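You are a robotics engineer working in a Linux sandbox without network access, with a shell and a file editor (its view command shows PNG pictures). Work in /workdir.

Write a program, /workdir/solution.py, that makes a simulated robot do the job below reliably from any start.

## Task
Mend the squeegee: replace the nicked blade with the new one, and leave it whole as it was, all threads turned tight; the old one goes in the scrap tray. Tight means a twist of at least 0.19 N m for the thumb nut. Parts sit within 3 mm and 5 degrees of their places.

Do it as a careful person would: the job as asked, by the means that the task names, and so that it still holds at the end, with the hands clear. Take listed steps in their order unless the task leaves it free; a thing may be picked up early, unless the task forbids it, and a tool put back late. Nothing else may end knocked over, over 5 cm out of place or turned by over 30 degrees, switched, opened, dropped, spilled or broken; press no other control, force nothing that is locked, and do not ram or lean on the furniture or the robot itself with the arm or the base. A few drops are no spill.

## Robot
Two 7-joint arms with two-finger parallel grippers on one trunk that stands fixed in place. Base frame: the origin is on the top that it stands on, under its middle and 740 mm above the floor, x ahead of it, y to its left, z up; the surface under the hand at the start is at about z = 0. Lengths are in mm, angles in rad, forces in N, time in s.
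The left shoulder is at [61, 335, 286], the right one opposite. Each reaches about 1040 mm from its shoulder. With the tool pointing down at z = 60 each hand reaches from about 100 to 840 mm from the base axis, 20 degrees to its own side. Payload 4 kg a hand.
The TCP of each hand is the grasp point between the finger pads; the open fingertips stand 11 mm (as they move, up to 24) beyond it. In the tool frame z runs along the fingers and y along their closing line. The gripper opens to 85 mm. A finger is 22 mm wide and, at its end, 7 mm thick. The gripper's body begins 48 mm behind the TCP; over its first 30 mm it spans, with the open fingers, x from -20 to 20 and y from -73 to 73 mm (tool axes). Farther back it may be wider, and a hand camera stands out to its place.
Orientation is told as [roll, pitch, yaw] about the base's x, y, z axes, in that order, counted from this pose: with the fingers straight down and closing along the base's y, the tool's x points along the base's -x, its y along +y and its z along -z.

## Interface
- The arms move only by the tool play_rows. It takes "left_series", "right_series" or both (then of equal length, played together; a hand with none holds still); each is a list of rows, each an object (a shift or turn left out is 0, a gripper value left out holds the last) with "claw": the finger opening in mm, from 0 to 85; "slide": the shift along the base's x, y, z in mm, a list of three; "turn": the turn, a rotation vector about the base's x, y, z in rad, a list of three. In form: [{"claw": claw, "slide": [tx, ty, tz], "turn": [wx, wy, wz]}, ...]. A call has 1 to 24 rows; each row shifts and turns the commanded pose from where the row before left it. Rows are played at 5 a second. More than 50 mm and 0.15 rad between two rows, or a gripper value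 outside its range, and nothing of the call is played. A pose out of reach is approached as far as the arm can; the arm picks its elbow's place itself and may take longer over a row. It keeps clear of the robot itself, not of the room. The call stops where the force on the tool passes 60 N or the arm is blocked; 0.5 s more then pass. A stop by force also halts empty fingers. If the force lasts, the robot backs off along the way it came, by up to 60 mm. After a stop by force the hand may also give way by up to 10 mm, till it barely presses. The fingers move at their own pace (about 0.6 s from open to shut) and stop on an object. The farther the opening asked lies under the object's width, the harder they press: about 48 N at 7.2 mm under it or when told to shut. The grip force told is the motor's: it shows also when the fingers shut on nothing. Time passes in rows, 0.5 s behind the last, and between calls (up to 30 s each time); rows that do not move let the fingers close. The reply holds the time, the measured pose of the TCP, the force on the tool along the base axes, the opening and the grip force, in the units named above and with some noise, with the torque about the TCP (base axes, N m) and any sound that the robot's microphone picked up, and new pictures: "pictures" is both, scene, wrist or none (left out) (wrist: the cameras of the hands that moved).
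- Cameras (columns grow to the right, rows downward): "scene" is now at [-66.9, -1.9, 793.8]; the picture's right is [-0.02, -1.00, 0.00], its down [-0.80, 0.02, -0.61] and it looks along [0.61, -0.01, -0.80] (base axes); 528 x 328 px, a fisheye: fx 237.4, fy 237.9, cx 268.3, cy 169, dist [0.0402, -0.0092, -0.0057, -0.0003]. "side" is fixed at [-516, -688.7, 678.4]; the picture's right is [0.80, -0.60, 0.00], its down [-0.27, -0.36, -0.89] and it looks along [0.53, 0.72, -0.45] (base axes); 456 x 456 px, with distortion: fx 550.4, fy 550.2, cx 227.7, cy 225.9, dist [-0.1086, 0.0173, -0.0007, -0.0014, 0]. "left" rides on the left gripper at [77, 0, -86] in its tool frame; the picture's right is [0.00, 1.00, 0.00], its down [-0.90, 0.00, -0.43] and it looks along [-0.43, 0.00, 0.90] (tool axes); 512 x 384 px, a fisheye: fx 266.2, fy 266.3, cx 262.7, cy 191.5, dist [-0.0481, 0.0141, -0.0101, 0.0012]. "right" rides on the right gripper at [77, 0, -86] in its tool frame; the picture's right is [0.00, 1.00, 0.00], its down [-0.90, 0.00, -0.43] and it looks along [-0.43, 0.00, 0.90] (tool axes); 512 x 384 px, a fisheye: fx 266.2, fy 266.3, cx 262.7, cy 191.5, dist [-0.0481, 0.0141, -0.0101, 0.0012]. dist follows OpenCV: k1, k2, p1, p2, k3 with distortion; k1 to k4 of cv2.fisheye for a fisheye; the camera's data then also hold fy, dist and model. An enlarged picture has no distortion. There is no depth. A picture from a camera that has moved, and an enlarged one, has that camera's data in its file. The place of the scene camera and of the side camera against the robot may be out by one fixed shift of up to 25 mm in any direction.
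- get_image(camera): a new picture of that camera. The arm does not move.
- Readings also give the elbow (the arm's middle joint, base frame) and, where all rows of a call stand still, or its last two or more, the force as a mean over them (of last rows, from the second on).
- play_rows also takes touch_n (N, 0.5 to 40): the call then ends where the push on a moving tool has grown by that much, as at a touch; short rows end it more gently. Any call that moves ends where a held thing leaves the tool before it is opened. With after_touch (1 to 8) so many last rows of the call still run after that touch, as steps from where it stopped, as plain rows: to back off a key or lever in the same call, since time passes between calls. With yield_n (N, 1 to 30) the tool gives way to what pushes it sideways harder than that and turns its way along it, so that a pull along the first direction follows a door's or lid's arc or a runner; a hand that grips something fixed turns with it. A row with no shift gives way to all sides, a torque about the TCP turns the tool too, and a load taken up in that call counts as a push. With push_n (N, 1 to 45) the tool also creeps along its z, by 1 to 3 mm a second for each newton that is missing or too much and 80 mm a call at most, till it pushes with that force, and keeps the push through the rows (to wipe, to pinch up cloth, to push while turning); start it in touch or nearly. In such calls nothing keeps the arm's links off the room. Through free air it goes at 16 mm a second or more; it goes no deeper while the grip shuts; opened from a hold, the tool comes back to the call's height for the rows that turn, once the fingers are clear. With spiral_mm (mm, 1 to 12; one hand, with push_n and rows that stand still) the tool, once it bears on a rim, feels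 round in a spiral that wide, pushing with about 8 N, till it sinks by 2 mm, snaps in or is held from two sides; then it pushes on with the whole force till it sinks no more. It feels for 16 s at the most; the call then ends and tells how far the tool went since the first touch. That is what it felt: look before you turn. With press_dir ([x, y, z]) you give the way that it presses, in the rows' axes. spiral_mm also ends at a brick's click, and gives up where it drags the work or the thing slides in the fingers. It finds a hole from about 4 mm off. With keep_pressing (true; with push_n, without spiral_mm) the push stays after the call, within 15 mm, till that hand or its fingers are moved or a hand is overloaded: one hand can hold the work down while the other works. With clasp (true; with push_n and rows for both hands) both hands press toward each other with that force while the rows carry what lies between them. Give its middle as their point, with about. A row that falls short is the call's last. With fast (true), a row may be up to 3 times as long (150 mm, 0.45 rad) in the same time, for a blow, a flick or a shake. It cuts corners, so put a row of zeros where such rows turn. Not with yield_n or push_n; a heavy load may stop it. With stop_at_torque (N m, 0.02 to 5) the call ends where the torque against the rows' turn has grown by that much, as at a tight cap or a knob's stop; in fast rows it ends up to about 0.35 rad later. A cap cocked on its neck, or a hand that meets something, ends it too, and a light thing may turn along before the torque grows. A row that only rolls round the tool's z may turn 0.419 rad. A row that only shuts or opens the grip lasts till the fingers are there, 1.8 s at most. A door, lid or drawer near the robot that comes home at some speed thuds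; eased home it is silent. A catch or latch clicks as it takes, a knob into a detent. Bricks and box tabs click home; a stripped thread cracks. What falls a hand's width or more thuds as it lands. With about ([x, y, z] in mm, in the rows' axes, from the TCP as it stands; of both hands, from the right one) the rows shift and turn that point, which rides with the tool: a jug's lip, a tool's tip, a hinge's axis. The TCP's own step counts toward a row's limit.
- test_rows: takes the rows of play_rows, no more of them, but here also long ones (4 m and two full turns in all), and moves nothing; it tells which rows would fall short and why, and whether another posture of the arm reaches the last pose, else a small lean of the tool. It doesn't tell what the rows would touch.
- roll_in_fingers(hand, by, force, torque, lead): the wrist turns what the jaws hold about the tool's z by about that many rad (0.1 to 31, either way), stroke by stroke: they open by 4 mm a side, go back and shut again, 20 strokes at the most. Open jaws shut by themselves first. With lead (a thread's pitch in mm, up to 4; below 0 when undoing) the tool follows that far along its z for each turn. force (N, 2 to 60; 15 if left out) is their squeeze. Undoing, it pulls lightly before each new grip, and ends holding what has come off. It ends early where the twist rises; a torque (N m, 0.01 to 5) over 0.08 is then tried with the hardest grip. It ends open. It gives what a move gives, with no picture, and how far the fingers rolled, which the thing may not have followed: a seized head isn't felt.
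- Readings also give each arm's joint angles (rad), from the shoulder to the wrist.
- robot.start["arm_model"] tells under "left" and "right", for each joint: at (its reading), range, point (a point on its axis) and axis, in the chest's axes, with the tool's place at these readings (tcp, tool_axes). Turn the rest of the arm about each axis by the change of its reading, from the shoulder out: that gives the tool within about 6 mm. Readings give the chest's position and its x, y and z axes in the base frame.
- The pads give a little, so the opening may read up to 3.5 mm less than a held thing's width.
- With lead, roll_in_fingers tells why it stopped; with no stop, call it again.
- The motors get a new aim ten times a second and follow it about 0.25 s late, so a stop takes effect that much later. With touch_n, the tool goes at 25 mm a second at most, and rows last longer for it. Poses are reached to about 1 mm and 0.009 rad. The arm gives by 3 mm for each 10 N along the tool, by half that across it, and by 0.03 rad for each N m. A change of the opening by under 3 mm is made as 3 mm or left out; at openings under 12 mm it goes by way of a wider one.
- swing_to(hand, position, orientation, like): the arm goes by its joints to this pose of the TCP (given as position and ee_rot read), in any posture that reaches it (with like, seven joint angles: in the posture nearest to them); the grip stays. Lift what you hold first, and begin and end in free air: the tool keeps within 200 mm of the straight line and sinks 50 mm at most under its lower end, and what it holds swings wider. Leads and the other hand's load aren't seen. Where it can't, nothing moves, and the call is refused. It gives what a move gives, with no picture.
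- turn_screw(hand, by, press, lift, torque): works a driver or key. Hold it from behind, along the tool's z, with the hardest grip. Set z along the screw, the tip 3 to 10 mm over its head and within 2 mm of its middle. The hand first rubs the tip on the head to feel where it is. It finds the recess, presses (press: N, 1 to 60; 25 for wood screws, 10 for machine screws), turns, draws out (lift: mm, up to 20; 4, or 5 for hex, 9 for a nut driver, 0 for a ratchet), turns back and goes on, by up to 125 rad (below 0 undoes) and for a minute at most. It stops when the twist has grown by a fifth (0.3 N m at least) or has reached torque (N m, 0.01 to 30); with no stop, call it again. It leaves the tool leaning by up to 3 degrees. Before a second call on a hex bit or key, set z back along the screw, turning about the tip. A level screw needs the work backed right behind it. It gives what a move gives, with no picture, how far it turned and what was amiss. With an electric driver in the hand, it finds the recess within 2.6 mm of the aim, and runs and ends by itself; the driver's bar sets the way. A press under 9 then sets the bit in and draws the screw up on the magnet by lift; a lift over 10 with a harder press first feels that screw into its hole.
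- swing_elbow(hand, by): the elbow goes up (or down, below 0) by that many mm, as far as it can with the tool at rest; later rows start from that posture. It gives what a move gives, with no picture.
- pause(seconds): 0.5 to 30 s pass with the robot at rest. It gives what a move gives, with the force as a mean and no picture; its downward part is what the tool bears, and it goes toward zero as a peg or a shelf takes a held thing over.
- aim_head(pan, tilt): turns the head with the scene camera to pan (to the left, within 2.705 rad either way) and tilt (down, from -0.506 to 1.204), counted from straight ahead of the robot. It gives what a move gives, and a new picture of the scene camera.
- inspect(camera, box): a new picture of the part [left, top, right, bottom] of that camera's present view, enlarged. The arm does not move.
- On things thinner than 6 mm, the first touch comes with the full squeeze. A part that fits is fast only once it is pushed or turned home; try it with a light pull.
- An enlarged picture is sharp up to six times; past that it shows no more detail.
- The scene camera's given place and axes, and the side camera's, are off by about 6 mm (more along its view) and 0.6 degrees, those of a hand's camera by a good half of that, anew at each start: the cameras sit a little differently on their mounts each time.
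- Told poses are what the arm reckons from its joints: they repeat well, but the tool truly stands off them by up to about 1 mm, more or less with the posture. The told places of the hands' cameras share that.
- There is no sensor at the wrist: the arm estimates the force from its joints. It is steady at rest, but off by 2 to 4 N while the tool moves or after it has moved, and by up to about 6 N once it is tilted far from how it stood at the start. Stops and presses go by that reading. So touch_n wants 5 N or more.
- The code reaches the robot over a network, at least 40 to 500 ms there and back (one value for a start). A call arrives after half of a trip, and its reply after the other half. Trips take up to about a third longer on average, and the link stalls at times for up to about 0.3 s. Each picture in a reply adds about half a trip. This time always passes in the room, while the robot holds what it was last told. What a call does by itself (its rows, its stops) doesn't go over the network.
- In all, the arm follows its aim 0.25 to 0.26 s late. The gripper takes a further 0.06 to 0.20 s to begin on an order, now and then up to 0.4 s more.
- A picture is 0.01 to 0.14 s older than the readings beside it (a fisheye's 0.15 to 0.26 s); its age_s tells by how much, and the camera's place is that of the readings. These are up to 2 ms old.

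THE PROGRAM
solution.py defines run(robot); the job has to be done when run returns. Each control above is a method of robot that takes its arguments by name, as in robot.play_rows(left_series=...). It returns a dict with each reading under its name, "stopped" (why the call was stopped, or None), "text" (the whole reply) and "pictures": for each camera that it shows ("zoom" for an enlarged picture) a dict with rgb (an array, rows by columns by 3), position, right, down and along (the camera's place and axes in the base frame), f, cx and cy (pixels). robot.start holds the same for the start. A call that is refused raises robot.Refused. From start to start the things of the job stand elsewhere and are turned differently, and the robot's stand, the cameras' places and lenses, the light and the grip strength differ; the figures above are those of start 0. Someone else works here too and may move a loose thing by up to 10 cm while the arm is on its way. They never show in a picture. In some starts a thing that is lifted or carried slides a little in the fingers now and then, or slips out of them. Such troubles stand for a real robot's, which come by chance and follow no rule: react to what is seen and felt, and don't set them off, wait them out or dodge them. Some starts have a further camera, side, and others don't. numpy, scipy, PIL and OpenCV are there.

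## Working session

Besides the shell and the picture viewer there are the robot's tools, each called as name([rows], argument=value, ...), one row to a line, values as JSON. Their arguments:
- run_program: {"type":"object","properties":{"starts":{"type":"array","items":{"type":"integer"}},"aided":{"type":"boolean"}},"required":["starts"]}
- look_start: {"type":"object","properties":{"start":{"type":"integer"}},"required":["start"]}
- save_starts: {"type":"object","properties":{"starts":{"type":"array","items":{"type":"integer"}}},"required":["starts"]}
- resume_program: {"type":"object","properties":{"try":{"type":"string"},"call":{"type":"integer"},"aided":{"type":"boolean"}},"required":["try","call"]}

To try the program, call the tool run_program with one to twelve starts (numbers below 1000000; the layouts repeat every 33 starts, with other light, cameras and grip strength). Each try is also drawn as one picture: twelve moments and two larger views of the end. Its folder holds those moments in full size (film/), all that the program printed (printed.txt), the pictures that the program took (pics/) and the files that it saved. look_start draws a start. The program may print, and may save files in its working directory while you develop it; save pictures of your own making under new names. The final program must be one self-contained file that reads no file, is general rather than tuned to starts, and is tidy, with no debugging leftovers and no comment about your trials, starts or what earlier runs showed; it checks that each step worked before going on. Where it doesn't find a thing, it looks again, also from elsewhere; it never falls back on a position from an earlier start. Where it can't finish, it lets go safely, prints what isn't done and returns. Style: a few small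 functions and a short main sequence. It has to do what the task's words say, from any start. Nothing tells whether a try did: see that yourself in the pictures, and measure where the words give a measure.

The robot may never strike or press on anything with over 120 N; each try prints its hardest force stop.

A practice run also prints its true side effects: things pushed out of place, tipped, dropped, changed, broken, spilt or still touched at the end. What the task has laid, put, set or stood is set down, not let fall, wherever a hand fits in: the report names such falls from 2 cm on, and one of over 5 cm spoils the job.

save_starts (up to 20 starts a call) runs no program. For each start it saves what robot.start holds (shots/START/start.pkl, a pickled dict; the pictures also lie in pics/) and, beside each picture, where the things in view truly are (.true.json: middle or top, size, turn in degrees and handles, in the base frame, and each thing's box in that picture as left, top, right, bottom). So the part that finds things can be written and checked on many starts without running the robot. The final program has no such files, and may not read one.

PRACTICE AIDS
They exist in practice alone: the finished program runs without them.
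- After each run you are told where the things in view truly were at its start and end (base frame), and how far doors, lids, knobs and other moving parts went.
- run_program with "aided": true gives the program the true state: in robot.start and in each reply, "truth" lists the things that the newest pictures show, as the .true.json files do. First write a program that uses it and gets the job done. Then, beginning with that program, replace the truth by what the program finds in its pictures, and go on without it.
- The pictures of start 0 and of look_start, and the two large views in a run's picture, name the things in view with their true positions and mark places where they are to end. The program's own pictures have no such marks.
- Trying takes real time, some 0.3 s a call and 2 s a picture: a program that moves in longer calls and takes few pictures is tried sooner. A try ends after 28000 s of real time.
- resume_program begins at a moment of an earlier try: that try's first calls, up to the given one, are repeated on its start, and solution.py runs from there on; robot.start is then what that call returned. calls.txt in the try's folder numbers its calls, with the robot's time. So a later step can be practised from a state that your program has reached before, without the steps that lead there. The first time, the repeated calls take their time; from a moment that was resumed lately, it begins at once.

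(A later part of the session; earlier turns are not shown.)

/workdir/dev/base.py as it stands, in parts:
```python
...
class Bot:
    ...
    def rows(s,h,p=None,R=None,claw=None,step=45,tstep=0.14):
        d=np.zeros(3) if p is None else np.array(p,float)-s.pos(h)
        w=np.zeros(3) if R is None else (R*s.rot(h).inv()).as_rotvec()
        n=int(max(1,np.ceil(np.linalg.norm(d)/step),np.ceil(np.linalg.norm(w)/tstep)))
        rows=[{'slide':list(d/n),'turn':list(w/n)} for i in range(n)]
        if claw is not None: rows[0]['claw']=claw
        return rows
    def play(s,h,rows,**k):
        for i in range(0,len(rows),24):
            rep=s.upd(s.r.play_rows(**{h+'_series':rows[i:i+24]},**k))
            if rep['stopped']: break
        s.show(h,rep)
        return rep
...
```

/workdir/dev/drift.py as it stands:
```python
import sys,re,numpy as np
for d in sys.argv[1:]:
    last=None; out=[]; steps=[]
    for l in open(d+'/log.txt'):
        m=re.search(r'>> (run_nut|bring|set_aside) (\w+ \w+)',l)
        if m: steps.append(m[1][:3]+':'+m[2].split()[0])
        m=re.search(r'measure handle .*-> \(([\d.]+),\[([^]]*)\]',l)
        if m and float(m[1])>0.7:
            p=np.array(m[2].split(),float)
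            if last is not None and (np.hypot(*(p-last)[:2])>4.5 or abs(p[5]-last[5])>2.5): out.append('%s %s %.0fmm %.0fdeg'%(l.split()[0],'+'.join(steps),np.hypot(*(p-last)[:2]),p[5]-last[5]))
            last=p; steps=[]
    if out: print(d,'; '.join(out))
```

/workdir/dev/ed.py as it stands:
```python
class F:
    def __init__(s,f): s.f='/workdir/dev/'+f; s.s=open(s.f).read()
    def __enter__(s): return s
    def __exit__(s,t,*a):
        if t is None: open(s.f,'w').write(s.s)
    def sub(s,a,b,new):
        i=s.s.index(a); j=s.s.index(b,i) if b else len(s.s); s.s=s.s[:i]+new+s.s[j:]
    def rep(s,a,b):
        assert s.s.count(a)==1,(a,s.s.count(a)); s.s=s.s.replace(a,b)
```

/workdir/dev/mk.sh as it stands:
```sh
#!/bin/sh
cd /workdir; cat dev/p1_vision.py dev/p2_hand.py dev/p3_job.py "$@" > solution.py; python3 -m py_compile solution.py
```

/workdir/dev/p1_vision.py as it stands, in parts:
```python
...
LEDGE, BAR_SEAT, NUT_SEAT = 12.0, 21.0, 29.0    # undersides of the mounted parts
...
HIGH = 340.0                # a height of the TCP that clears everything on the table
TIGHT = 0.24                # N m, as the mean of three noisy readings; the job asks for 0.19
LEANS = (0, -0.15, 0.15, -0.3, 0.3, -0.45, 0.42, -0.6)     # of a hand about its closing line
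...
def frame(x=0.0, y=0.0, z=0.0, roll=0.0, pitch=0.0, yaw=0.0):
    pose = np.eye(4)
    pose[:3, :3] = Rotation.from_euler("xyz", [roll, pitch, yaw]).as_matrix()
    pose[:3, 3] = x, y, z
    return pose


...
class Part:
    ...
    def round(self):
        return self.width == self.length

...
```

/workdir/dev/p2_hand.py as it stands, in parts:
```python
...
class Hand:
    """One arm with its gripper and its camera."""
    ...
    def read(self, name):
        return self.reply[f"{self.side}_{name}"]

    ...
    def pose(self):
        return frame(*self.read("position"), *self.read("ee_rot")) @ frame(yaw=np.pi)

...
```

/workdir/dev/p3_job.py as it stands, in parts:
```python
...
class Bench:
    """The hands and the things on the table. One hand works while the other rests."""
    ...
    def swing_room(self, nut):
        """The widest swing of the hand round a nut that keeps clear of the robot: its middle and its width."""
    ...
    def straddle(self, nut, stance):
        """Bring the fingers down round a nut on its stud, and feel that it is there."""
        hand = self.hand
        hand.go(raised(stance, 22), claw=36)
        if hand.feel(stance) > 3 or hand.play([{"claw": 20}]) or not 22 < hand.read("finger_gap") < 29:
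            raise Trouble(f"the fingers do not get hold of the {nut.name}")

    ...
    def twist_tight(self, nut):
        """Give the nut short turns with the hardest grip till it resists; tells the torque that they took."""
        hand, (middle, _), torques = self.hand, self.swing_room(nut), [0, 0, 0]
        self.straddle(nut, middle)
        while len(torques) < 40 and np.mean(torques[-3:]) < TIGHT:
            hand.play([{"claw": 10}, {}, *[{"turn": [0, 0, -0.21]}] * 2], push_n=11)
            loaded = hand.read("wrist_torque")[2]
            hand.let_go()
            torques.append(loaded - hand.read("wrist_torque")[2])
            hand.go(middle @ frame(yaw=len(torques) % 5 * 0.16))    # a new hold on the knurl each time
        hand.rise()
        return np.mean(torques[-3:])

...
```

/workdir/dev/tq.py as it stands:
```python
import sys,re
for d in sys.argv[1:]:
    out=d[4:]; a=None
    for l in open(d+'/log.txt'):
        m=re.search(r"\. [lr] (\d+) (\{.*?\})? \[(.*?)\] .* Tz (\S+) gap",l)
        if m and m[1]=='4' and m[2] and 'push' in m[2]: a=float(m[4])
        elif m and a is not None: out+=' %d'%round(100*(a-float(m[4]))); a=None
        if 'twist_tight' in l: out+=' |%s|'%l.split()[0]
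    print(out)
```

```bash
cd /workdir/runs; ls */log.txt | sed 's#/log.txt##' > /tmp/logs.txt; python3 ../dev/drift.py $(cat /tmp/logs.txt) | grep "run:" | cut -c1-200; for d in $(cat /tmp/logs.txt); do echo -n "${d%%_*} "; python3 ../dev/tq.py $d; done | python3 -c "
import sys,re,numpy as np
free=[]
for l in sys.stdin:
    parts=re.split(r'\|\d+\|',l)
    name=' '.join(parts[0].split()[:2]); out=[]
    for i,p in enumerate(parts):
        v=p.split()[2:] if i==0 else p.split()
        if v: out.append('n%d: '%len(v)+' '.join(v[-5:])); free+=list(map(int,v[:-5]))
    if out: print(name,' | '.join(out))
print(np.mean(free),np.std(free),len(free))
" | tail -90
```

```text
019_start10 511 run:second 18mm 0deg; 605 run:first 41mm -35deg; 669 run:first 24mm -20deg
019_start16 361 bri:first+run:first 8mm -4deg; 425 run:first 14mm -9deg; 479 run:first 10mm -9deg
022_start27 623 bri:second+run:second 22mm -18deg
036_start222 606 bri:second+run:second 5mm -4deg
037_start240 277 run:second+set:second 8mm 4deg; 368 bri:nicked 8mm -1deg
037_start251 479 bri:first+run:first 18mm -13deg
037_start255 452 bri:first+run:first 9mm -5deg
023 start35 n11: -3 -1 1 45 58 | n15: -2 6 8 10 55
023 start36 n10: 6 -2 5 20 51 | n9: 5 -1 24 28 46
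023 start37 n18: -1 -3 10 34 41 | n23: -6 -7 24 43 25
023 start39 n8: 0 -4 0 35 41 | n18: 9 -8 26 37 23
023 start40 n9: -7 7 27 34 43 | n17: -2 -4 12 37 51
023 start41 n15: 1 16 14 40 53 | n24: -3 0 19 48 40
023 start71 n14: -15 3 15 29 63 | n9: -30 -2 15 45 31
023 start84 n12: 6 1 13 36 52 | n13: 8 5 0 26 53
023 start97 n15: 2 6 14 24 56 | n12: 2 8 10 31 37
024 start66 n22: 1 -12 -3 37 38
026 start30 n8: -2 4 11 34 40 | n18: 2 0 23 27 49
026 start46 n17: 4 5 14 38 53 | n9: 2 -6 19 35 41
026 start63 n10: 9 -10 7 31 42 | n24: 26 15 27 20 51
026 start66 n22: -10 -6 21 46 32 | n22: -12 -10 9 44 30
026 start80 n10: 1 6 15 45 31 | n9: 3 -4 12 45 33
026 start86 n12: 0 -1 10 42 30 | n9: 2 -2 14 36 30
028 start100 n16: -3 3 11 33 43 | n19: 26 16 15 39 56
028 start108 n19: -14 5 25 22 39 | n37: 1 8 13 -4 -2 | n37: 6 -1 -15 5 1 | n12: -3 -14 16 33 38
028 start109 n24: 2 16 12 35 62 | n13: -2 0 31 30 25
028 start80 n8: -4 -6 10 34 48 | n13: 15 5 21 33 31
028 start99 n13: 1 -10 8 26 41 | n37: 17 -19 10 8 -7 | n37: 10 2 -1 9 3 | n18: -4 10 1 58 49
030 start110 n14: 1 1 17 32 29 | n14: -7 -3 8 31 41
030 start96 n22: -4 3 24 28 29 | n18: 2 1 16 52 62
034 start198 n21: 11 7 43 14 35 | n19: 0 -7 20 42 26
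034 start199 n17: -3 -4 7 37 40 | n22: -6 -3 5 44 23
034 start200 n12: 6 -1 14 40 26 | n22: 0 5 13 42 23
034 start201 n19: -1 -1 22 35 23 | n19: 2 7 17 35 40
034 start202 n18: 1 4 34 23 39 | n31: 3 -1 8 39 27
034 start203 n17: 7 0 4 33 47 | n15: 0 12 7 38 47
034 start204 n14: 4 2 14 39 34 | n16: -2 0 37 28 21
034 start205 n14: 9 8 23 40 10 | n15: 6 -6 3 23 60
034 start206 n12: 1 1 10 36 48 | n9: -1 -2 16 30 46
034 start207 n14: 7 22 17 15 46
034 start208 n13: 8 2 15 34 47 | n21: 2 0 14 28 39
035 start209 n8: 3 -11 3 29 42 | n8: 0 -10 7 27 39
035 start210 n15: 3 4 27 28 47 | n17: -2 4 18 33 41
035 start211 n15: 3 8 34 13 40 | n22: 7 2 16 40 42
035 start212 n10: 5 1 7 30 48 | n14: -8 18 23 18 45
035 start213 n13: 1 3 -2 32 48 | n15: 3 2 17 52 31
035 start214 n10: 0 4 21 34 59 | n21: -1 2 21 40 35
035 start215 n20: -9 -2 21 16 42 | n23: 9 -22 38 37 20
035 start216 n8: 6 9 10 34 43 | n20: 9 2 25 34 23
035 start217 n25: 3 -6 21 31 53 | n23: -4 -3 3 35 55
035 start218 n13: 8 9 32 12 49 | n18: 2 6 30 21 45
035 start219 n11: 5 14 25 20 56 | n11: 3 17 44 8 22
036 start220 n14: 23 -2 15 36 59 | n18: -1 27 21 18 53
036 start221 n19: -7 -5 9 21 47 | n18: 2 5 42 22 31
036 start222 n13: -5 1 12 41 58 | n16: -3 2 38 31 17
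036 start223 n9: -3 13 27 27 52 | n12: -17 0 49 20 64
036 start224 n20: -3 12 27 6 42 | n22: 0 -1 6 38 42
036 start225 n16: 5 4 18 49 12 | n24: -11 6 13 43 19
036 start226 n30: 33 13 24 20 54 | n22: -7 -9 23 29 37
036 start227 n15: 10 -5 20 32 55 | n11: -2 2 25 44 38
036 start228 n22: 0 1 2 60 45 | n19: -17 -10 26 53 28
036 start229 n12: 3 4 18 27 58 | n16: 3 -2 16 41 34
036 start230 n9: 3 15 21 22 36 | n14: 1 4 29 33 43
037 start231 n12: 10 14 38 19 26 | n20: 4 -5 13 16 45
037 start233 n10: 4 12 18 25 30 | n8: 1 -8 11 23 40
037 start235 n10: 2 -11 -2 29 54 | n19: -1 8 19 27 40
037 start239 n14: 3 4 14 33 41 | n22: 6 10 44 13 28
037 start240 n18: -2 9 46 7 28
037 start244 n8: -1 -3 8 36 40 | n18: 6 7 36 19 50
037 start245 n9: -6 6 22 31 34 | n12: -12 13 38 11 31
037 start251 n13: -11 -6 29 30 55 | n15: 32 37 1 27 46
037 start255 n10: -5 12 31 22 21 | n9: 0 -5 17 35 36
037 start259 n14: 4 8 10 35 34 | n17: -3 6 7 30 40
037 start261 n18: 3 -11 15 40 51 | n23: -7 -12 22 52 50
037 start262 n8: 4 8 11 34 41 | n9: 1 2 22 45 26
039 start240 n19: 17 -9 17 36 50 | n12: -5 -2 3 34 40
039 start264 n13: 5 1 22 33 34 | n18: -5 11 34 19 31
039 start265 n16: 2 0 2 30 44 | n15: 1 7 27 34 44
039 start272 n19: 3 1 12 43 48 | n17: -9 5 27 22 49
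039 start273 n14: -15 14 20 33 21 | n9: -4 14 13 35 33
039 start277 n12: -6 -7 21 44 19 | n15: 3 13 10 31 49
067 start297 n17: -4 16 33 14 45 | n17: 16 -19 16 63 11
067 start300 n13: -3 2 24 42 51 | n16: 6 -24 29 41 36
067 start306 n8: -11 4 8 41 39 | n15: 23 -23 39 28 30
067 start311 n12: 5 -3 5 28 41 | n13: 24 14 31 17 29
067 start313 n17: -12 7 24 32 50 | n17: -2 5 6 38 43
067 start317 n25: -8 12 20 22 54 | n8: -1 11 -11 34 59
067 start327 n12: 0 0 5 27 47 | n10: -14 5 34 15 47
067 start328 n9: 1 6 26 1 49 | n9: 3 4 3 29 57
074 start0 n10: -2 1 17 29 50 | n12: 12 -10 5 42 27
074 start394 n13: -4 1 21 42 58 | n12: 2 4 18 44 29
074 start396 n17: -5 12 10 32 36 | n18: 1 -4 12 37 39
074 start404 n11: -4 6 22 41 37 | n12: -1 6 6 35 43
074 start410 n15: -1 23 40 8 27 | n17: 9 -10 19 34 42
074 start427 n13: -2 -7 9 31 54 | n13: 1 -8 27 47 34
081 start431 n16: 4 -18 20 45 79
-0.30734767025089604 7.691380209317876 2232
```

```bash
cd /workdir/runs; for d in $(cat /tmp/logs.txt); do echo -n "${d%%_*} "; python3 ../dev/tq.py $d; done > /tmp/tq.txt; cat > /tmp/mc.py <<'EOF'
import re,numpy as np
S=[];ac=[]
for l in open('/tmp/tq.txt'):
    parts=re.split(r'\|\d+\|',l)
    for i,p in enumerate(parts):
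        v=np.array(p.split()[2:] if i==0 else p.split(),float)/100
        if len(v)>=11:
            f=v[:-4]; S.append((np.sqrt(np.mean(f**2)),len(f),' '.join(parts[0].split()[:2]),i)); ac.append(np.mean(f[1:]*f[:-1])/np.mean(f**2))
S.sort(); print(len(S),np.percentile([s[0] for s in S],[5,25,50,75,90,97,100]).round(3),np.mean(ac)); print(S[-8:])
sig=np.array([s[0] for s in S]); rng=np.random.default_rng(0)
def sim(policy,N=40000):
    bad=0;turn=[];n=[];fin=[]
    for _ in range(N):
        s=rng.choice(sig); a=-rng.uniform(2,8); k=rng.uniform(.45,.65); hold=rng.uniform(.45,.9); gm=rng.uniform(.32,.55); T=[0]*6; t=0
        while len(T)<66:
            d=policy(T)
            if d is None: break
            g=max(.1,rng.normal(gm,.12)); lim=min(g,hold); na=max(a,min(a+d,lim/k))
            if hold<g: t+=a+d-na
            a=na; T.append(min(max(a*k,0),lim)+rng.normal(0,s))
        bad+=a*k<.19; turn.append(np.degrees(t)); n.append(len(T)-6); fin.append(a*k)
    turn=np.array(turn); two=turn[::2]+turn[1::2]
    return 'loose %.4f turn>4 %.3f >15 %.4f two>28 %.4f n %.1f max %d final %s'%(bad/N,np.mean(turn>4),np.mean(turn>15),np.mean(two>28),np.mean(n),max(n),np.percentile(fin,[1,50,99]).round(2))
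m=lambda T,n:sum(T[-n:])/n
print('now',sim(lambda T:None if m(T,3)>=.24 else .42))
for n in(4,5):
  for sh in(.14,.2):
    for name,f in(('max2>.15',lambda T:max(T[-2:])>.15),('max3>.19',lambda T:max(T[-3:])>.19),('maxn>.24',lambda T:max(T[-n:])>.24)):
        print(n,sh,name,sim(lambda T:None if m(T,n)>=.24 else sh if f(T) else .42))
EOF
python3 /tmp/mc.py
```

```text
163 [0.026 0.043 0.065 0.089 0.104 0.147 0.21 ] 0.09669852390220289
[(np.float64(0.12953763931769022), 10, '022 start23', 1), (np.float64(0.13274871834493251), 18, '026 start66', 1), (np.float64(0.1468559384794046), 15, '028 start100', 1), (np.float64(0.14966629547095764), 20, '026 start63', 1), (np.float64(0.15528200153269536), 8, '028 start108', 3), (np.float64(0.157797338380595), 15, '036 start228', 1), (np.float64(0.1602554778527654), 11, '067 start306', 1), (np.float64(0.2098147330914162), 18, '022 start20', 0)]
now loose 0.0031 turn>4 0.064 >15 0.0190 two>28 0.0038 n 14.7 max 28 final [0.27 0.45 0.64]
4 0.14 max2>.15 loose 0.0016 turn>4 0.005 >15 0.0002 two>28 0.0001 n 16.2 max 40 final [0.28 0.4  0.53]
4 0.14 max3>.19 loose 0.0013 turn>4 0.008 >15 0.0005 two>28 0.0001 n 15.9 max 39 final [0.28 0.41 0.55]
4 0.14 maxn>.24 loose 0.0011 turn>4 0.015 >15 0.0010 two>28 0.0001 n 15.6 max 35 final [0.29 0.42 0.56]
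4 0.2 max2>.15 loose 0.0010 turn>4 0.019 >15 0.0017 two>28 0.0001 n 15.9 max 37 final [0.29 0.43 0.57]
4 0.2 max3>.19 loose 0.0010 turn>4 0.022 >15 0.0016 two>28 0.0001 n 15.7 max 35 final [0.29 0.44 0.58]
4 0.2 maxn>.24 loose 0.0011 turn>4 0.030 >15 0.0027 two>28 0.0001 n 15.5 max 31 final [0.3  0.45 0.59]
5 0.14 max2>.15 loose 0.0006 turn>4 0.012 >15 0.0007 two>28 0.0001 n 16.8 max 38 final [0.3  0.43 0.55]
5 0.14 max3>.19 loose 0.0006 turn>4 0.016 >15 0.0012 two>28 0.0003 n 16.5 max 39 final [0.3  0.43 0.57]
5 0.14 maxn>.24 loose 0.0004 turn>4 0.024 >15 0.0022 two>28 0.0003 n 16.3 max 43 final [0.31 0.44 0.58]
5 0.2 max2>.15 loose 0.0003 turn>4 0.036 >15 0.0037 two>28 0.0006 n 16.5 max 36 final [0.31 0.46 0.6 ]
5 0.2 max3>.19 loose 0.0005 turn>4 0.043 >15 0.0052 two>28 0.0006 n 16.3 max 34 final [0.32 0.46 0.61]
5 0.2 maxn>.24 loose 0.0003 turn>4 0.052 >15 0.0088 two>28 0.0022 n 16.1 max 35 final [0.32 0.46 0.61]
```

```bash
cd /workdir/dev; python3 - <<'EOF'
from ed import F
with F('p3_job.py') as f:
    f.rep('''self.swing_room(nut), [0, 0, 0]
        self.straddle(nut, middle)
        while len(torques) < 40 and np.mean(torques[-3:]) < TIGHT:
            hand.play([{"claw": 10}, {}, *[{"turn": [0, 0, -0.21]}] * 2], push_n=11)
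''','''self.swing_room(nut), [0] * 5
        self.straddle(nut, middle)
        while len(torques) < 45 and np.mean(torques[-5:]) < TIGHT:
            turn = 0.07 if max(torques[-2:]) > 0.15 else 0.21       # a tight nut may take the squeegee along
            hand.play([{"claw": 10}, {}, *[{"turn": [0, 0, -turn]}] * 2], push_n=11)
''')
    f.rep('return np.mean(torques[-3:])','return np.mean(torques[-5:])')
with F('p1_vision.py') as f:
    f.rep('mean of three noisy','mean of five noisy')
EOF
cat > x13.py <<'EOF'


def experiment(robot):
    b=Bench(robot); hand=b.hand=min(b.hands,key=lambda h:h.pose[2,3])
    nut=b.nuts[0]; nut.pose=frame(*hand.pose[:2,3],NUT_SEAT)
    print(b.twist_tight(nut))
EOF
cat > x14.py <<'EOF'

_lg=Hand.let_go; _tt=Bench.twist_tight; _pl2=Hand.play
def _p2(self,rows,**o):
    if len(rows)==4 and 'push_n' in o: _S['stroke']=rows[-1]['turn'][2]
    return _pl2(self,rows,**o)
def _l(self):
    a=self.read('wrist_torque')[2]; _lg(self)
    if _S.get('tw') is not None:
        self.robot.get_image(camera=self.side); now=_S['now']
        H=[t['yaw'] for t in now if t['name']=='squeegee handle'][0]
        N=min([t for t in now if t['name']=='thumb nut'],key=lambda t:np.hypot(*(t['centre']-self.pose[:3,3])[:2]))['yaw']
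        _S['tw'].append((_S['stroke'],a-self.read('wrist_torque')[2],N-H,H))
def _t(self,nut):
    _S['tw']=w=[]
    try: return _tt(self,nut)
    finally:
        _S['tw']=None
        print('n',len(w),'sd %.2f'%np.std([x[1] for x in w[:-6]]),' '.join('%s%d(%d%s)'%('s' if b[0]>-.1 else 'L',100*b[1],(a[2]-b[2]+180)%360-180,' H%d'%(b[3]-a[3]) if abs(b[3]-a[3])>1 else '') for a,b in list(zip(w,w[1:]))[-10:]))
Hand.let_go=_l; Bench.twist_tight=_t; Hand.play=_p2
EOF
./mk.sh dev/p9_debug.py dev/x14.py dev/x13.py
```

```text
(no output)
```

resume_program(try="075_start431", call=675, aided=true)

```text
start 431: the program ran to its end; ended at 1656 s after 82 calls; force stops 0; side effects: none; picture: runs/084_start431/film.png
truly, at the start (base frame, mm): squeegee handle middle [215.0, -119.0, 18.0], turned -123.0 degrees; new blade middle [220.0, 179.0, 17.0], turned -115.0 degrees; clamp bar middle [187.0, -101.0, 25.0], turned -123.0 degrees; thumb nut middle [221.0, -49.0, 36.0], turned -123.0 degrees; thumb nut middle [153.0, -153.0, 36.0], turned -123.0 degrees; nicked blade middle [176.0, -94.0, 16.0], turned -123.0 degrees; scrap top [311.0, -444.0, 4.0], turned -85.0 degrees; leaflet middle [486.0, -45.0, 133.0], turned -98.0 degrees; screen ink pot middle [570.0, -588.0, 65.0], turned -102.0 degrees; relief ink tin middle [570.0, -812.0, 35.0], turned -84.0 degrees; scrap tray middle [311.0, -444.0, 15.0], turned -85.0 degrees; blade rest middle [220.0, 179.0, 6.0], turned -115.0 degrees; relief ink tin middle [590.0, -932.0, 28.0], turned -67.0 degrees
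truly, at the end (base frame, mm): squeegee handle middle [217.0, -124.0, 18.0], turned -123.0 degrees; new blade middle [179.0, -99.0, 16.0], turned -123.0 degrees; clamp bar middle [190.0, -106.0, 25.0], turned -123.0 degrees; thumb nut middle [312.0, 124.0, 8.0], turned 126.0 degrees; thumb nut middle [156.0, -158.0, 36.0], turned 78.0 degrees; nicked blade middle [312.0, -444.0, 9.0], turned -85.0 degrees; scrap top [311.0, -444.0, 4.0], turned -85.0 degrees; leaflet middle [486.0, -45.0, 133.0], turned -98.0 degrees; scrap tray middle [311.0, -444.0, 15.0], turned -85.0 degrees; blade rest middle [220.0, 179.0, 6.0], turned -115.0 degrees; relief ink tin middle [570.0, -812.0, 35.0], turned -84.0 degrees; screen ink pot middle [570.0, -588.0, 65.0], turned -102.0 degrees; cloud piece middle [294.0, -983.0, 12.0], turned -78.0 degrees; headland piece middle [182.0, -975.0, 12.0], turned -73.0 degrees; relief ink tin middle [590.0, -932.0, 28.0], turned -67.0 degrees
n 19 sd 0.09 L19(24) s5(8) s0(8) L1(24) L-26(24) L-4(23) L19(23) s22(5) s33(3) s52(6)
0.244
```

```bash
cd /workdir; dev/mk.sh dev/p9_debug.py dev/x14.py; df -h /workdir | tail -1
```

```text
/dev/vda        252G   18G   64G  22% /
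```

run_program(starts=[251,255,306,228,63,204,219,410,224,20], aided=true)

```text
start 251: the program ran to its end; ended at 1548 s after 623 calls; force stops 0; side effects: none; picture: runs/085_start251/film.png
truly, at the start (base frame, mm): squeegee handle middle [219.0, -26.0, 18.0], turned -92.0 degrees; new blade middle [164.0, 259.0, 17.0], turned -82.0 degrees; clamp bar middle [186.0, -25.0, 25.0], turned -92.0 degrees; thumb nut middle [189.0, 37.0, 36.0], turned -92.0 degrees; thumb nut middle [184.0, -87.0, 36.0], turned -92.0 degrees; nicked blade middle [173.0, -25.0, 16.0], turned -92.0 degrees; scrap top [324.0, -377.0, 4.0], turned -101.0 degrees; leaflet middle [480.0, 21.0, 133.0], turned -85.0 degrees; screen ink pot middle [620.0, -538.0, 65.0], turned -102.0 degrees; scrap tray middle [324.0, -377.0, 15.0], turned -101.0 degrees; blade rest middle [164.0, 259.0, 6.0], turned -82.0 degrees; relief ink tin middle [620.0, -762.0, 35.0], turned -84.0 degrees
truly, at the end (base frame, mm): squeegee handle middle [221.0, -29.0, 18.0], turned -91.0 degrees; new blade middle [176.0, -28.0, 16.0], turned -91.0 degrees; clamp bar middle [189.0, -27.0, 25.0], turned -91.0 degrees; thumb nut middle [190.0, 34.0, 36.0], turned 140.0 degrees; thumb nut middle [187.0, -90.0, 36.0], turned 144.0 degrees; nicked blade middle [326.0, -379.0, 9.0], turned -101.0 degrees; scrap top [324.0, -377.0, 4.0], turned -101.0 degrees; cloud piece middle [344.0, -933.0, 12.0], turned -78.0 degrees; headland piece middle [233.0, -925.0, 12.0], turned -73.0 degrees; relief ink tin middle [620.0, -762.0, 35.0], turned -84.0 degrees; screen ink pot middle [620.0, -538.0, 65.0], turned -102.0 degrees
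n 11 sd 0.08 L3(24) L3(24) L25(24) s4(8) s1(9) L10(23) L26(24) s46(8) s18(0) s30(4)
The first nut resists with 0.26 N m.
n 14 sd 0.08 s0(7) L2(24) L6(24) L-13(24) L-13(23) L6(24) L15(25) L45(16) s35(3) s21(0)
The second nut resists with 0.24 N m.

start 255: the program ran to its end; ended at 1401 s after 606 calls; force stops 0; side effects: none; picture: runs/085_start255/film.png
truly, at the start (base frame, mm): squeegee handle middle [350.0, -186.0, 18.0], turned -52.0 degrees; new blade middle [120.0, -33.0, 17.0], turned -106.0 degrees; clamp bar middle [324.0, -206.0, 25.0], turned -52.0 degrees; thumb nut middle [286.0, -157.0, 36.0], turned -52.0 degrees; thumb nut middle [362.0, -255.0, 36.0], turned -52.0 degrees; nicked blade middle [313.0, -214.0, 16.0], turned -52.0 degrees; scrap top [294.0, -544.0, 4.0], turned -94.0 degrees; leaflet middle [593.0, -170.0, 133.0], turned -88.0 degrees; screen ink pot middle [620.0, -688.0, 65.0], turned -102.0 degrees; scrap tray middle [294.0, -544.0, 15.0], turned -94.0 degrees
truly, at the end (base frame, mm): squeegee handle middle [354.0, -190.0, 18.0], turned -51.0 degrees; new blade middle [319.0, -219.0, 16.0], turned -52.0 degrees; clamp bar middle [328.0, -211.0, 25.0], turned -51.0 degrees; thumb nut middle [290.0, -163.0, 36.0], turned 166.0 degrees; thumb nut middle [367.0, -259.0, 36.0], turned 148.0 degrees; nicked blade middle [295.0, -543.0, 9.0], turned -94.0 degrees; scrap top [294.0, -544.0, 4.0], turned -94.0 degrees; scrap tray middle [294.0, -544.0, 15.0], turned -94.0 degrees; screen ink pot middle [620.0, -688.0, 65.0], turned -102.0 degrees; relief ink tin middle [620.0, -912.0, 35.0], turned -84.0 degrees
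n 13 sd 0.05 L-3(24) L-13(24) L3(24) L-10(23) L-5(23) L13(24) L1(18) L47(17) s28(1) s32(2)
The first nut resists with 0.25 N m.
n 13 sd 0.06 L11(23) L-1(24) L-8(24) L-6(24) L-6(24) L21(23) s38(6) s22(0) s42(7) s14(0)
The second nut resists with 0.27 N m.

start 306: the program ran to its end; ended at 1759 s after 760 calls; force stops 0; side effects: none; picture: runs/085_start306/film.png
truly, at the start (base frame, mm): squeegee handle middle [412.0, 136.0, 18.0], turned -97.0 degrees; new blade middle [180.0, 216.0, 17.0], turned -79.0 degrees; clamp bar middle [379.0, 140.0, 25.0], turned -97.0 degrees; thumb nut middle [387.0, 202.0, 36.0], turned -97.0 degrees; thumb nut middle [372.0, 78.0, 36.0], turned -97.0 degrees; nicked blade middle [366.0, 142.0, 16.0], turned -97.0 degrees; scrap top [201.0, -132.0, 4.0], turned 156.0 degrees; leaflet middle [605.0, 43.0, 133.0], turned -89.0 degrees; scrap tray middle [201.0, -132.0, 15.0], turned 156.0 degrees; blade rest middle [180.0, 216.0, 6.0], turned -79.0 degrees
truly, at the end (base frame, mm): squeegee handle middle [413.0, 142.0, 18.0], turned -99.0 degrees; new blade middle [368.0, 149.0, 16.0], turned -99.0 degrees; clamp bar middle [381.0, 147.0, 25.0], turned -99.0 degrees; thumb nut middle [391.0, 208.0, 36.0], turned 101.0 degrees; thumb nut middle [371.0, 86.0, 36.0], turned 121.0 degrees; nicked blade middle [201.0, -131.0, 9.0], turned -24.0 degrees; scrap top [201.0, -132.0, 4.0], turned 156.0 degrees; cloud piece middle [344.0, -883.0, 12.0], turned -78.0 degrees; headland piece middle [232.0, -875.0, 12.0], turned -73.0 degrees; relief ink tin middle [620.0, -712.0, 35.0], turned -84.0 degrees; sky piece middle [329.0, -1004.0, 12.0], turned -99.0 degrees; hull piece middle [219.0, -1012.0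, 12.0], turned -104.0 degrees; relief ink tin middle [640.0, -832.0, 28.0], turned -67.0 degrees
Setback: the first nut is not in the fingers.
n 21 sd 0.15 s-2(8) s-23(8) L-11(24) L-15(24) L-2(24) L-14(24) L48(23) s40(6) s21(0) s27(0)
The first nut resists with 0.24 N m.
n 26 sd 0.13 s2(8) L-8(24) L-20(24) L-5(24) L-12(24) L-3(24) L10(20) L46(6) s52(3) s44(5)
The second nut resists with 0.30 N m.

start 228: the program ran to its end; ended at 1567 s after 694 calls; force stops 0; side effects: none; picture: runs/085_start228/film.png
truly, at the start (base frame, mm): squeegee handle middle [323.0, 52.0, 18.0], turned -147.0 degrees; new blade middle [165.0, 321.0, 17.0], turned -92.0 degrees; clamp bar middle [305.0, 80.0, 25.0], turned -147.0 degrees; thumb nut middle [357.0, 113.0, 36.0], turned -147.0 degrees; thumb nut middle [253.0, 46.0, 36.0], turned -147.0 degrees; nicked blade middle [298.0, 91.0, 16.0], turned -147.0 degrees; scrap top [345.0, -233.0, 4.0], turned -114.0 degrees; scrap tray middle [345.0, -233.0, 15.0], turned -114.0 degrees; leaflet middle [593.0, 75.0, 133.0], turned -92.0 degrees; screen ink pot middle [620.0, -388.0, 65.0], turned -102.0 degrees; blade rest middle [165.0, 321.0, 6.0], turned -92.0 degrees
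truly, at the end (base frame, mm): squeegee handle middle [326.0, 57.0, 18.0], turned -148.0 degrees; new blade middle [302.0, 95.0, 16.0], turned -148.0 degrees; clamp bar middle [309.0, 85.0, 25.0], turned -148.0 degrees; thumb nut middle [362.0, 117.0, 36.0], turned 65.0 degrees; thumb nut middle [256.0, 52.0, 36.0], turned 60.0 degrees; nicked blade middle [344.0, -234.0, 9.0], turned -114.0 degrees; scrap top [345.0, -233.0, 4.0], turned -114.0 degrees; cloud piece middle [344.0, -783.0, 12.0], turned -78.0 degrees; headland piece middle [232.0, -775.0, 12.0], turned -73.0 degrees; sky piece middle [329.0, -904.0, 12.0], turned -99.0 degrees; hull piece middle [219.0, -912.0, 12.0], turned -104.0 degrees; relief ink tin middle [640.0, -732.0, 28.0], turned -67.0 degrees; relief ink tin middle [620.0, -612.0, 35.0], turned -84.0 degrees
n 24 sd 0.09 L-21(24) L0(24) L-20(24) L-23(24) L6(23) L20(24) s15(8) s0(7) s49(6) s56(0)
The first nut resists with 0.28 N m.
n 23 sd 0.08 L9(24) L-15(24) L-8(24) L-3(25) L6(23) L12(24) L42(13) s27(0) s25(0) s45(0)
The second nut resists with 0.30 N m.

start 63: the program ran to its end; ended at 1634 s after 643 calls; force stops 0; side effects: none; picture: runs/085_start63/film.png
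truly, at the start (base frame, mm): squeegee handle middle [323.0, 52.0, 18.0], turned -147.0 degrees; new blade middle [164.0, 321.0, 17.0], turned -92.0 degrees; clamp bar middle [305.0, 80.0, 25.0], turned -147.0 degrees; thumb nut middle [357.0, 114.0, 36.0], turned -147.0 degrees; thumb nut middle [253.0, 46.0, 36.0], turned -147.0 degrees; nicked blade middle [298.0, 91.0, 16.0], turned -147.0 degrees; scrap top [345.0, -233.0, 4.0], turned -114.0 degrees; leaflet middle [593.0, 76.0, 133.0], turned -92.0 degrees; scrap tray middle [345.0, -233.0, 15.0], turned -114.0 degrees; screen ink pot middle [620.0, -388.0, 65.0], turned -102.0 degrees
truly, at the end (base frame, mm): squeegee handle middle [323.0, 55.0, 18.0], turned -148.0 degrees; new blade middle [299.0, 94.0, 16.0], turned -147.0 degrees; clamp bar middle [306.0, 83.0, 25.0], turned -148.0 degrees; thumb nut middle [358.0, 116.0, 36.0], turned 71.0 degrees; thumb nut middle [253.0, 50.0, 36.0], turned 74.0 degrees; nicked blade middle [345.0, -234.0, 9.0], turned -114.0 degrees; scrap top [345.0, -233.0, 4.0], turned -114.0 degrees; cloud piece middle [344.0, -783.0, 12.0], turned -78.0 degrees; headland piece middle [232.0, -775.0, 12.0], turned -73.0 degrees; sky piece middle [330.0, -904.0, 12.0], turned -99.0 degrees; hull piece middle [220.0, -912.0, 12.0], turned -104.0 degrees; relief ink tin middle [640.0, -732.0, 28.0], turned -67.0 degrees; relief ink tin middle [620.0, -612.0, 35.0], turned -84.0 degrees
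n 18 sd 0.14 L6(24) L10(15) L23(7) s30(2) s-1(0) s27(5) s11(0) s47(2) s8(0) s36(0)
The first nut resists with 0.26 N m.
n 11 sd 0.08 L-2(24) L14(24) L-6(24) L-1(24) L1(24) L3(24) L4(24) L27(23) s49(5) s37(2)
The second nut resists with 0.24 N m.

start 204: the program ran to its end; ended at 1425 s after 602 calls; force stops 0; side effects: none; picture: runs/085_start204/film.png
truly, at the start (base frame, mm): squeegee handle middle [269.0, 16.0, 18.0], turned -102.0 degrees; new blade middle [225.0, 337.0, 17.0], turned -61.0 degrees; clamp bar middle [236.0, 23.0, 25.0], turned -102.0 degrees; thumb nut middle [250.0, 83.0, 36.0], turned -102.0 degrees; thumb nut middle [224.0, -38.0, 36.0], turned -102.0 degrees; nicked blade middle [224.0, 25.0, 16.0], turned -102.0 degrees; scrap top [371.0, -352.0, 4.0], turned -63.0 degrees; leaflet middle [535.0, 91.0, 133.0], turned -76.0 degrees; blade rest middle [225.0, 337.0, 6.0], turned -61.0 degrees; scrap tray middle [371.0, -352.0, 15.0], turned -63.0 degrees
truly, at the end (base frame, mm): squeegee handle middle [269.0, 19.0, 18.0], turned -103.0 degrees; new blade middle [225.0, 30.0, 16.0], turned -103.0 degrees; clamp bar middle [237.0, 27.0, 25.0], turned -103.0 degrees; thumb nut middle [251.0, 87.0, 36.0], turned 115.0 degrees; thumb nut middle [223.0, -34.0, 36.0], turned 104.0 degrees; nicked blade middle [370.0, -350.0, 9.0], turned -63.0 degrees; scrap top [371.0, -352.0, 4.0], turned -63.0 degrees; cloud piece middle [344.0, -883.0, 12.0], turned -78.0 degrees; headland piece middle [232.0, -875.0, 12.0], turned -73.0 degrees; relief ink tin middle [620.0, -712.0, 35.0], turned -84.0 degrees; sky piece middle [329.0, -1004.0, 12.0], turned -99.0 degrees; relief ink tin middle [640.0, -832.0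, 28.0], turned -67.0 degrees; hull piece middle [219.0, -1012.0, 12.0], turned -104.0 degrees
n 16 sd 0.10 L4(23) L9(24) L32(21) s10(1) s21(5) s27(7) s21(3) s8(0) s41(7) s65(7)
The first nut resists with 0.32 N m.
n 10 sd 0.02 L9(24) L5(23) L3(25) L-10(23) L-3(24) L24(21) s35(5) s16(0) s50(7)
The second nut resists with 0.24 N m.

start 219: the program ran to its end; ended at 6428 s after 3534 calls; force stops 2, the hardest at 91 N; side effects: none; picture: runs/085_start219/film.png
truly, at the start (base frame, mm): squeegee handle middle [262.0, 74.0, 18.0], turned -47.0 degrees; new blade middle [293.0, 331.0, 17.0], turned -105.0 degrees; clamp bar middle [238.0, 51.0, 25.0], turned -47.0 degrees; thumb nut middle [195.0, 96.0, 36.0], turned -47.0 degrees; thumb nut middle [280.0, 6.0, 36.0], turned -47.0 degrees; nicked blade middle [228.0, 42.0, 16.0], turned -47.0 degrees; scrap top [325.0, -298.0, 4.0], turned -97.0 degrees; leaflet middle [512.0, 8.0, 133.0], turned -90.0 degrees; blade rest middle [293.0, 331.0, 6.0], turned -105.0 degrees; scrap tray middle [325.0, -298.0, 15.0], turned -97.0 degrees; screen ink pot middle [570.0, -438.0, 65.0], turned -102.0 degrees
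truly, at the end (base frame, mm): squeegee handle middle [152.0, 191.0, 18.0], turned -30.0 degrees; new blade middle [130.0, 151.0, 16.0], turned -30.0 degrees; clamp bar middle [205.0, 25.0, 4.0], turned -44.0 degrees; thumb nut middle [294.0, 243.0, 8.0], turned -50.0 degrees; thumb nut middle [159.0, -44.0, 8.0], turned -161.0 degrees; nicked blade middle [300.0, -300.0, 9.0], turned -88.0 degrees; scrap top [301.0, -299.0, 4.0], turned -87.0 degrees; cloud piece middle [294.0, -833.0, 12.0], turned -78.0 degrees; headland piece middle [182.0, -825.0, 12.0], turned -73.0 degrees; relief ink tin middle [570.0, -662.0, 35.0], turned -84.0 degrees; sky piece middle [280.0, -954.0, 12.0], turned -99.0 degrees; relief ink tin middle [590.0, -782.0, 28.0], turned -67.0 degrees; hull piece middle [170.0, -962.0, 12.0], turned -104.0 degrees
Setback: something is in the fingers' way at the clamp bar.
Setback: the handle is not where it should be.
Setback: the left hand did not get there: stopped in row 6 (left hand): the force on the tool passed its limit at 74 N (the readings are from after the stop); the commanded pose is now the measured one.
Setback: the right hand did not get there: stopped in row 9 (right hand): the force on the tool passed its limit at 91 N (the readings are from after the stop); the commanded pose is now the measured one.
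Setback: the clamp bar is nowhere to be seen.
Setback: the clamp bar is nowhere to be seen.
Setback: the clamp bar is nowhere to be seen.
Setback: the clamp bar is nowhere to be seen.
Setback: the clamp bar is nowhere to be seen.
Setback: the clamp bar is nowhere to be seen.
Not done: mount clamp bar
Not done: tighten first nut
Not done: tighten second nut

start 410: the program ran to its end; ended at 1630 s after 765 calls; force stops 0; side effects: none; picture: runs/085_start410/film.png
truly, at the start (base frame, mm): squeegee handle middle [239.0, 215.0, 18.0], turned -99.0 degrees; new blade middle [198.0, 501.0, 17.0], turned -117.0 degrees; clamp bar middle [206.0, 220.0, 25.0], turned -99.0 degrees; thumb nut middle [216.0, 281.0, 36.0], turned -99.0 degrees; thumb nut middle [197.0, 158.0, 36.0], turned -99.0 degrees; nicked blade middle [193.0, 222.0, 16.0], turned -99.0 degrees; scrap top [185.0, -90.0, 4.0], turned -81.0 degrees; leaflet middle [477.0, 146.0, 133.0], turned -76.0 degrees; blade rest middle [198.0, 501.0, 6.0], turned -117.0 degrees; scrap tray middle [185.0, -90.0, 15.0], turned -81.0 degrees
truly, at the end (base frame, mm): squeegee handle middle [239.0, 220.0, 18.0], turned -100.0 degrees; new blade middle [194.0, 228.0, 16.0], turned -100.0 degrees; clamp bar middle [207.0, 225.0, 25.0], turned -101.0 degrees; thumb nut middle [217.0, 287.0, 36.0], turned 118.0 degrees; thumb nut middle [196.0, 164.0, 36.0], turned 124.0 degrees; nicked blade middle [185.0, -89.0, 9.0], turned -81.0 degrees; scrap top [185.0, -90.0, 4.0], turned -81.0 degrees; sky piece middle [330.0, -804.0, 12.0], turned -99.0 degrees; cloud piece middle [344.0, -683.0, 12.0], turned -78.0 degrees; headland piece middle [232.0, -675.0, 12.0], turned -73.0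 degrees; hull piece middle [220.0, -812.0, 12.0], turned -104.0 degrees; blade rest middle [198.0, 501.0, 6.0], turned -117.0 degrees; relief ink tin middle [640.0, -632.0, 28.0], turned -67.0 degrees
Setback: the new blade does not go down to its place.
n 14 sd 0.06 L-2(24) L6(24) L-8(24) L2(24) L3(23) L40(12) s24(0) s26(8) s7(0) s31(1)
The first nut resists with 0.26 N m.
n 21 sd 0.07 L6(24) L0(24) L-12(24) L15(24) s-6(0) s23(7) s17(0) s21(0) s45(7) s42(6)
The second nut resists with 0.30 N m.

start 224: the program ran to its end; ended at 1578 s after 693 calls; force stops 0; side effects: none; picture: runs/085_start224/film.png
truly, at the start (base frame, mm): squeegee handle middle [308.0, 31.0, 18.0], turned -14.0 degrees; new blade middle [340.0, 308.0, 17.0], turned -77.0 degrees; clamp bar middle [300.0, -1.0, 25.0], turned -14.0 degrees; thumb nut middle [240.0, 14.0, 36.0], turned -14.0 degrees; thumb nut middle [360.0, -16.0, 36.0], turned -14.0 degrees; nicked blade middle [297.0, -14.0, 16.0], turned -14.0 degrees; scrap top [249.0, -316.0, 4.0], turned -117.0 degrees; leaflet middle [540.0, 9.0, 133.0], turned -90.0 degrees; screen ink pot middle [620.0, -488.0, 65.0], turned -102.0 degrees; scrap tray middle [249.0, -316.0, 15.0], turned -117.0 degrees; blade rest middle [340.0, 308.0, 6.0], turned -77.0 degrees
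truly, at the end (base frame, mm): squeegee handle middle [314.0, 28.0, 18.0], turned -14.0 degrees; new blade middle [302.0, -17.0, 16.0], turned -14.0 degrees; clamp bar middle [306.0, -4.0, 25.0], turned -14.0 degrees; thumb nut middle [245.0, 11.0, 36.0], turned -168.0 degrees; thumb nut middle [366.0, -19.0, 36.0], turned -145.0 degrees; nicked blade middle [249.0, -314.0, 9.0], turned -117.0 degrees; scrap top [249.0, -316.0, 4.0], turned -117.0 degrees; cloud piece middle [344.0, -883.0, 12.0], turned -78.0 degrees; headland piece middle [232.0, -875.0, 12.0], turned -73.0 degrees; relief ink tin middle [620.0, -712.0, 35.0], turned -84.0 degrees; sky piece middle [329.0, -1004.0, 12.0], turned -99.0 degrees; relief ink tin middle [640.0, -832.0, 28.0], turned -67.0 degrees; hull piece middle [219.0, -1012.0, 12.0], turned -104.0 degrees
Setback: the clamp bar is not in the fingers.
n 17 sd 0.06 L-1(24) L0(24) L-8(23) L0(24) L0(24) L20(24) s32(7) s30(3) s21(1) s52(6)
The first nut resists with 0.31 N m.
n 16 sd 0.04 L5(25) L0(24) L3(22) L-4(23) L11(25) L18(11) s12(0) s39(2) s32(-1) s50(5)
The second nut resists with 0.30 N m.

start 20: the program ran to its end; ended at 1747 s after 769 calls; force stops 0; side effects: none; picture: runs/085_start20/film.png
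truly, at the start (base frame, mm): squeegee handle middle [219.0, -26.0, 18.0], turned -92.0 degrees; new blade middle [164.0, 259.0, 17.0], turned -82.0 degrees; clamp bar middle [186.0, -25.0, 25.0], turned -92.0 degrees; thumb nut middle [189.0, 37.0, 36.0], turned -92.0 degrees; thumb nut middle [184.0, -87.0, 36.0], turned -92.0 degrees; nicked blade middle [173.0, -25.0, 16.0], turned -92.0 degrees; scrap top [324.0, -377.0, 4.0], turned -101.0 degrees; leaflet middle [480.0, 21.0, 133.0], turned -85.0 degrees; scrap tray middle [324.0, -377.0, 15.0], turned -101.0 degrees; screen ink pot middle [620.0, -538.0, 65.0], turned -102.0 degrees
truly, at the end (base frame, mm): squeegee handle middle [222.0, -27.0, 18.0], turned -91.0 degrees; new blade middle [177.0, -25.0, 16.0], turned -91.0 degrees; clamp bar middle [189.0, -25.0, 25.0], turned -92.0 degrees; thumb nut middle [191.0, 36.0, 36.0], turned 132.0 degrees; thumb nut middle [188.0, -88.0, 36.0], turned 127.0 degrees; nicked blade middle [324.0, -376.0, 9.0], turned -101.0 degrees; scrap top [324.0, -377.0, 4.0], turned -101.0 degrees; cloud piece middle [344.0, -933.0, 12.0], turned -78.0 degrees; headland piece middle [233.0, -925.0, 12.0], turned -73.0 degrees; relief ink tin middle [620.0, -762.0, 35.0], turned -84.0 degrees; screen ink pot middle [620.0, -538.0, 65.0], turned -102.0 degrees
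Setback: the new blade is not in the fingers.
Setback: the new blade is not in the fingers.
n 17 sd 0.16 L3(24) L18(24) s30(7) s21(7) s22(6) s20(4) s14(0) s34(5) s13(1) s60(1)
The first nut resists with 0.28 N m.
n 15 sd 0.02 L2(24) L2(23) L-1(24) L2(24) L7(24) L48(17) s34(4) s4(0) s25(0) s46(1)
The second nut resists with 0.32 N m.
```

```bash
cd /workdir/runs; grep -n "TROUBLE\|>> mount\|>> push_out\|>> search" 085_start219/log.txt | cut -c1-150 | head -20
```

```text
356: 299  787.2 >> mount new blade
402: 331  841.9 >> mount new blade
409: 337  851.2 >> mount clamp bar
441: 367  901.7 !!! TROUBLE grasp something is in the fingers' way at the clamp bar
451: 374  915.8 >> mount clamp bar
452: 374  915.8 >> search_squeegee clamp bar
512: 431 1016.6 !!! TROUBLE sight_studs the handle is not where it should be
542: 444 1039.6 >> mount clamp bar
609: 539 1196.8 !!! TROUBLE measure the left hand did not get there: stopped in row 6 (left hand): the force on the tool passed its limit at 74 N (the
625: 545 1208.1 >> mount clamp bar
626: 545 1208.1 >> search_squeegee clamp bar
905: 727 1543.7 !!! TROUBLE measure the right hand did not get there: stopped in row 9 (right hand): the force on the tool passed its limit at 91 N (t
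921: 733 1555.0 >> mount clamp bar
1507:1170 2286.2 !!! TROUBLE locate the clamp bar is nowhere to be seen
1522:1176 2300.8 >> mount clamp bar
1523:1176 2300.8 >> search_squeegee clamp bar
2267:1686 3192.8 !!! TROUBLE locate the clamp bar is nowhere to be seen
2282:1692 3207.7 >> mount clamp bar
2832:2101 3894.9 !!! TROUBLE locate the clamp bar is nowhere to be seen
2847:2107 3909.0 >> mount clamp bar
```

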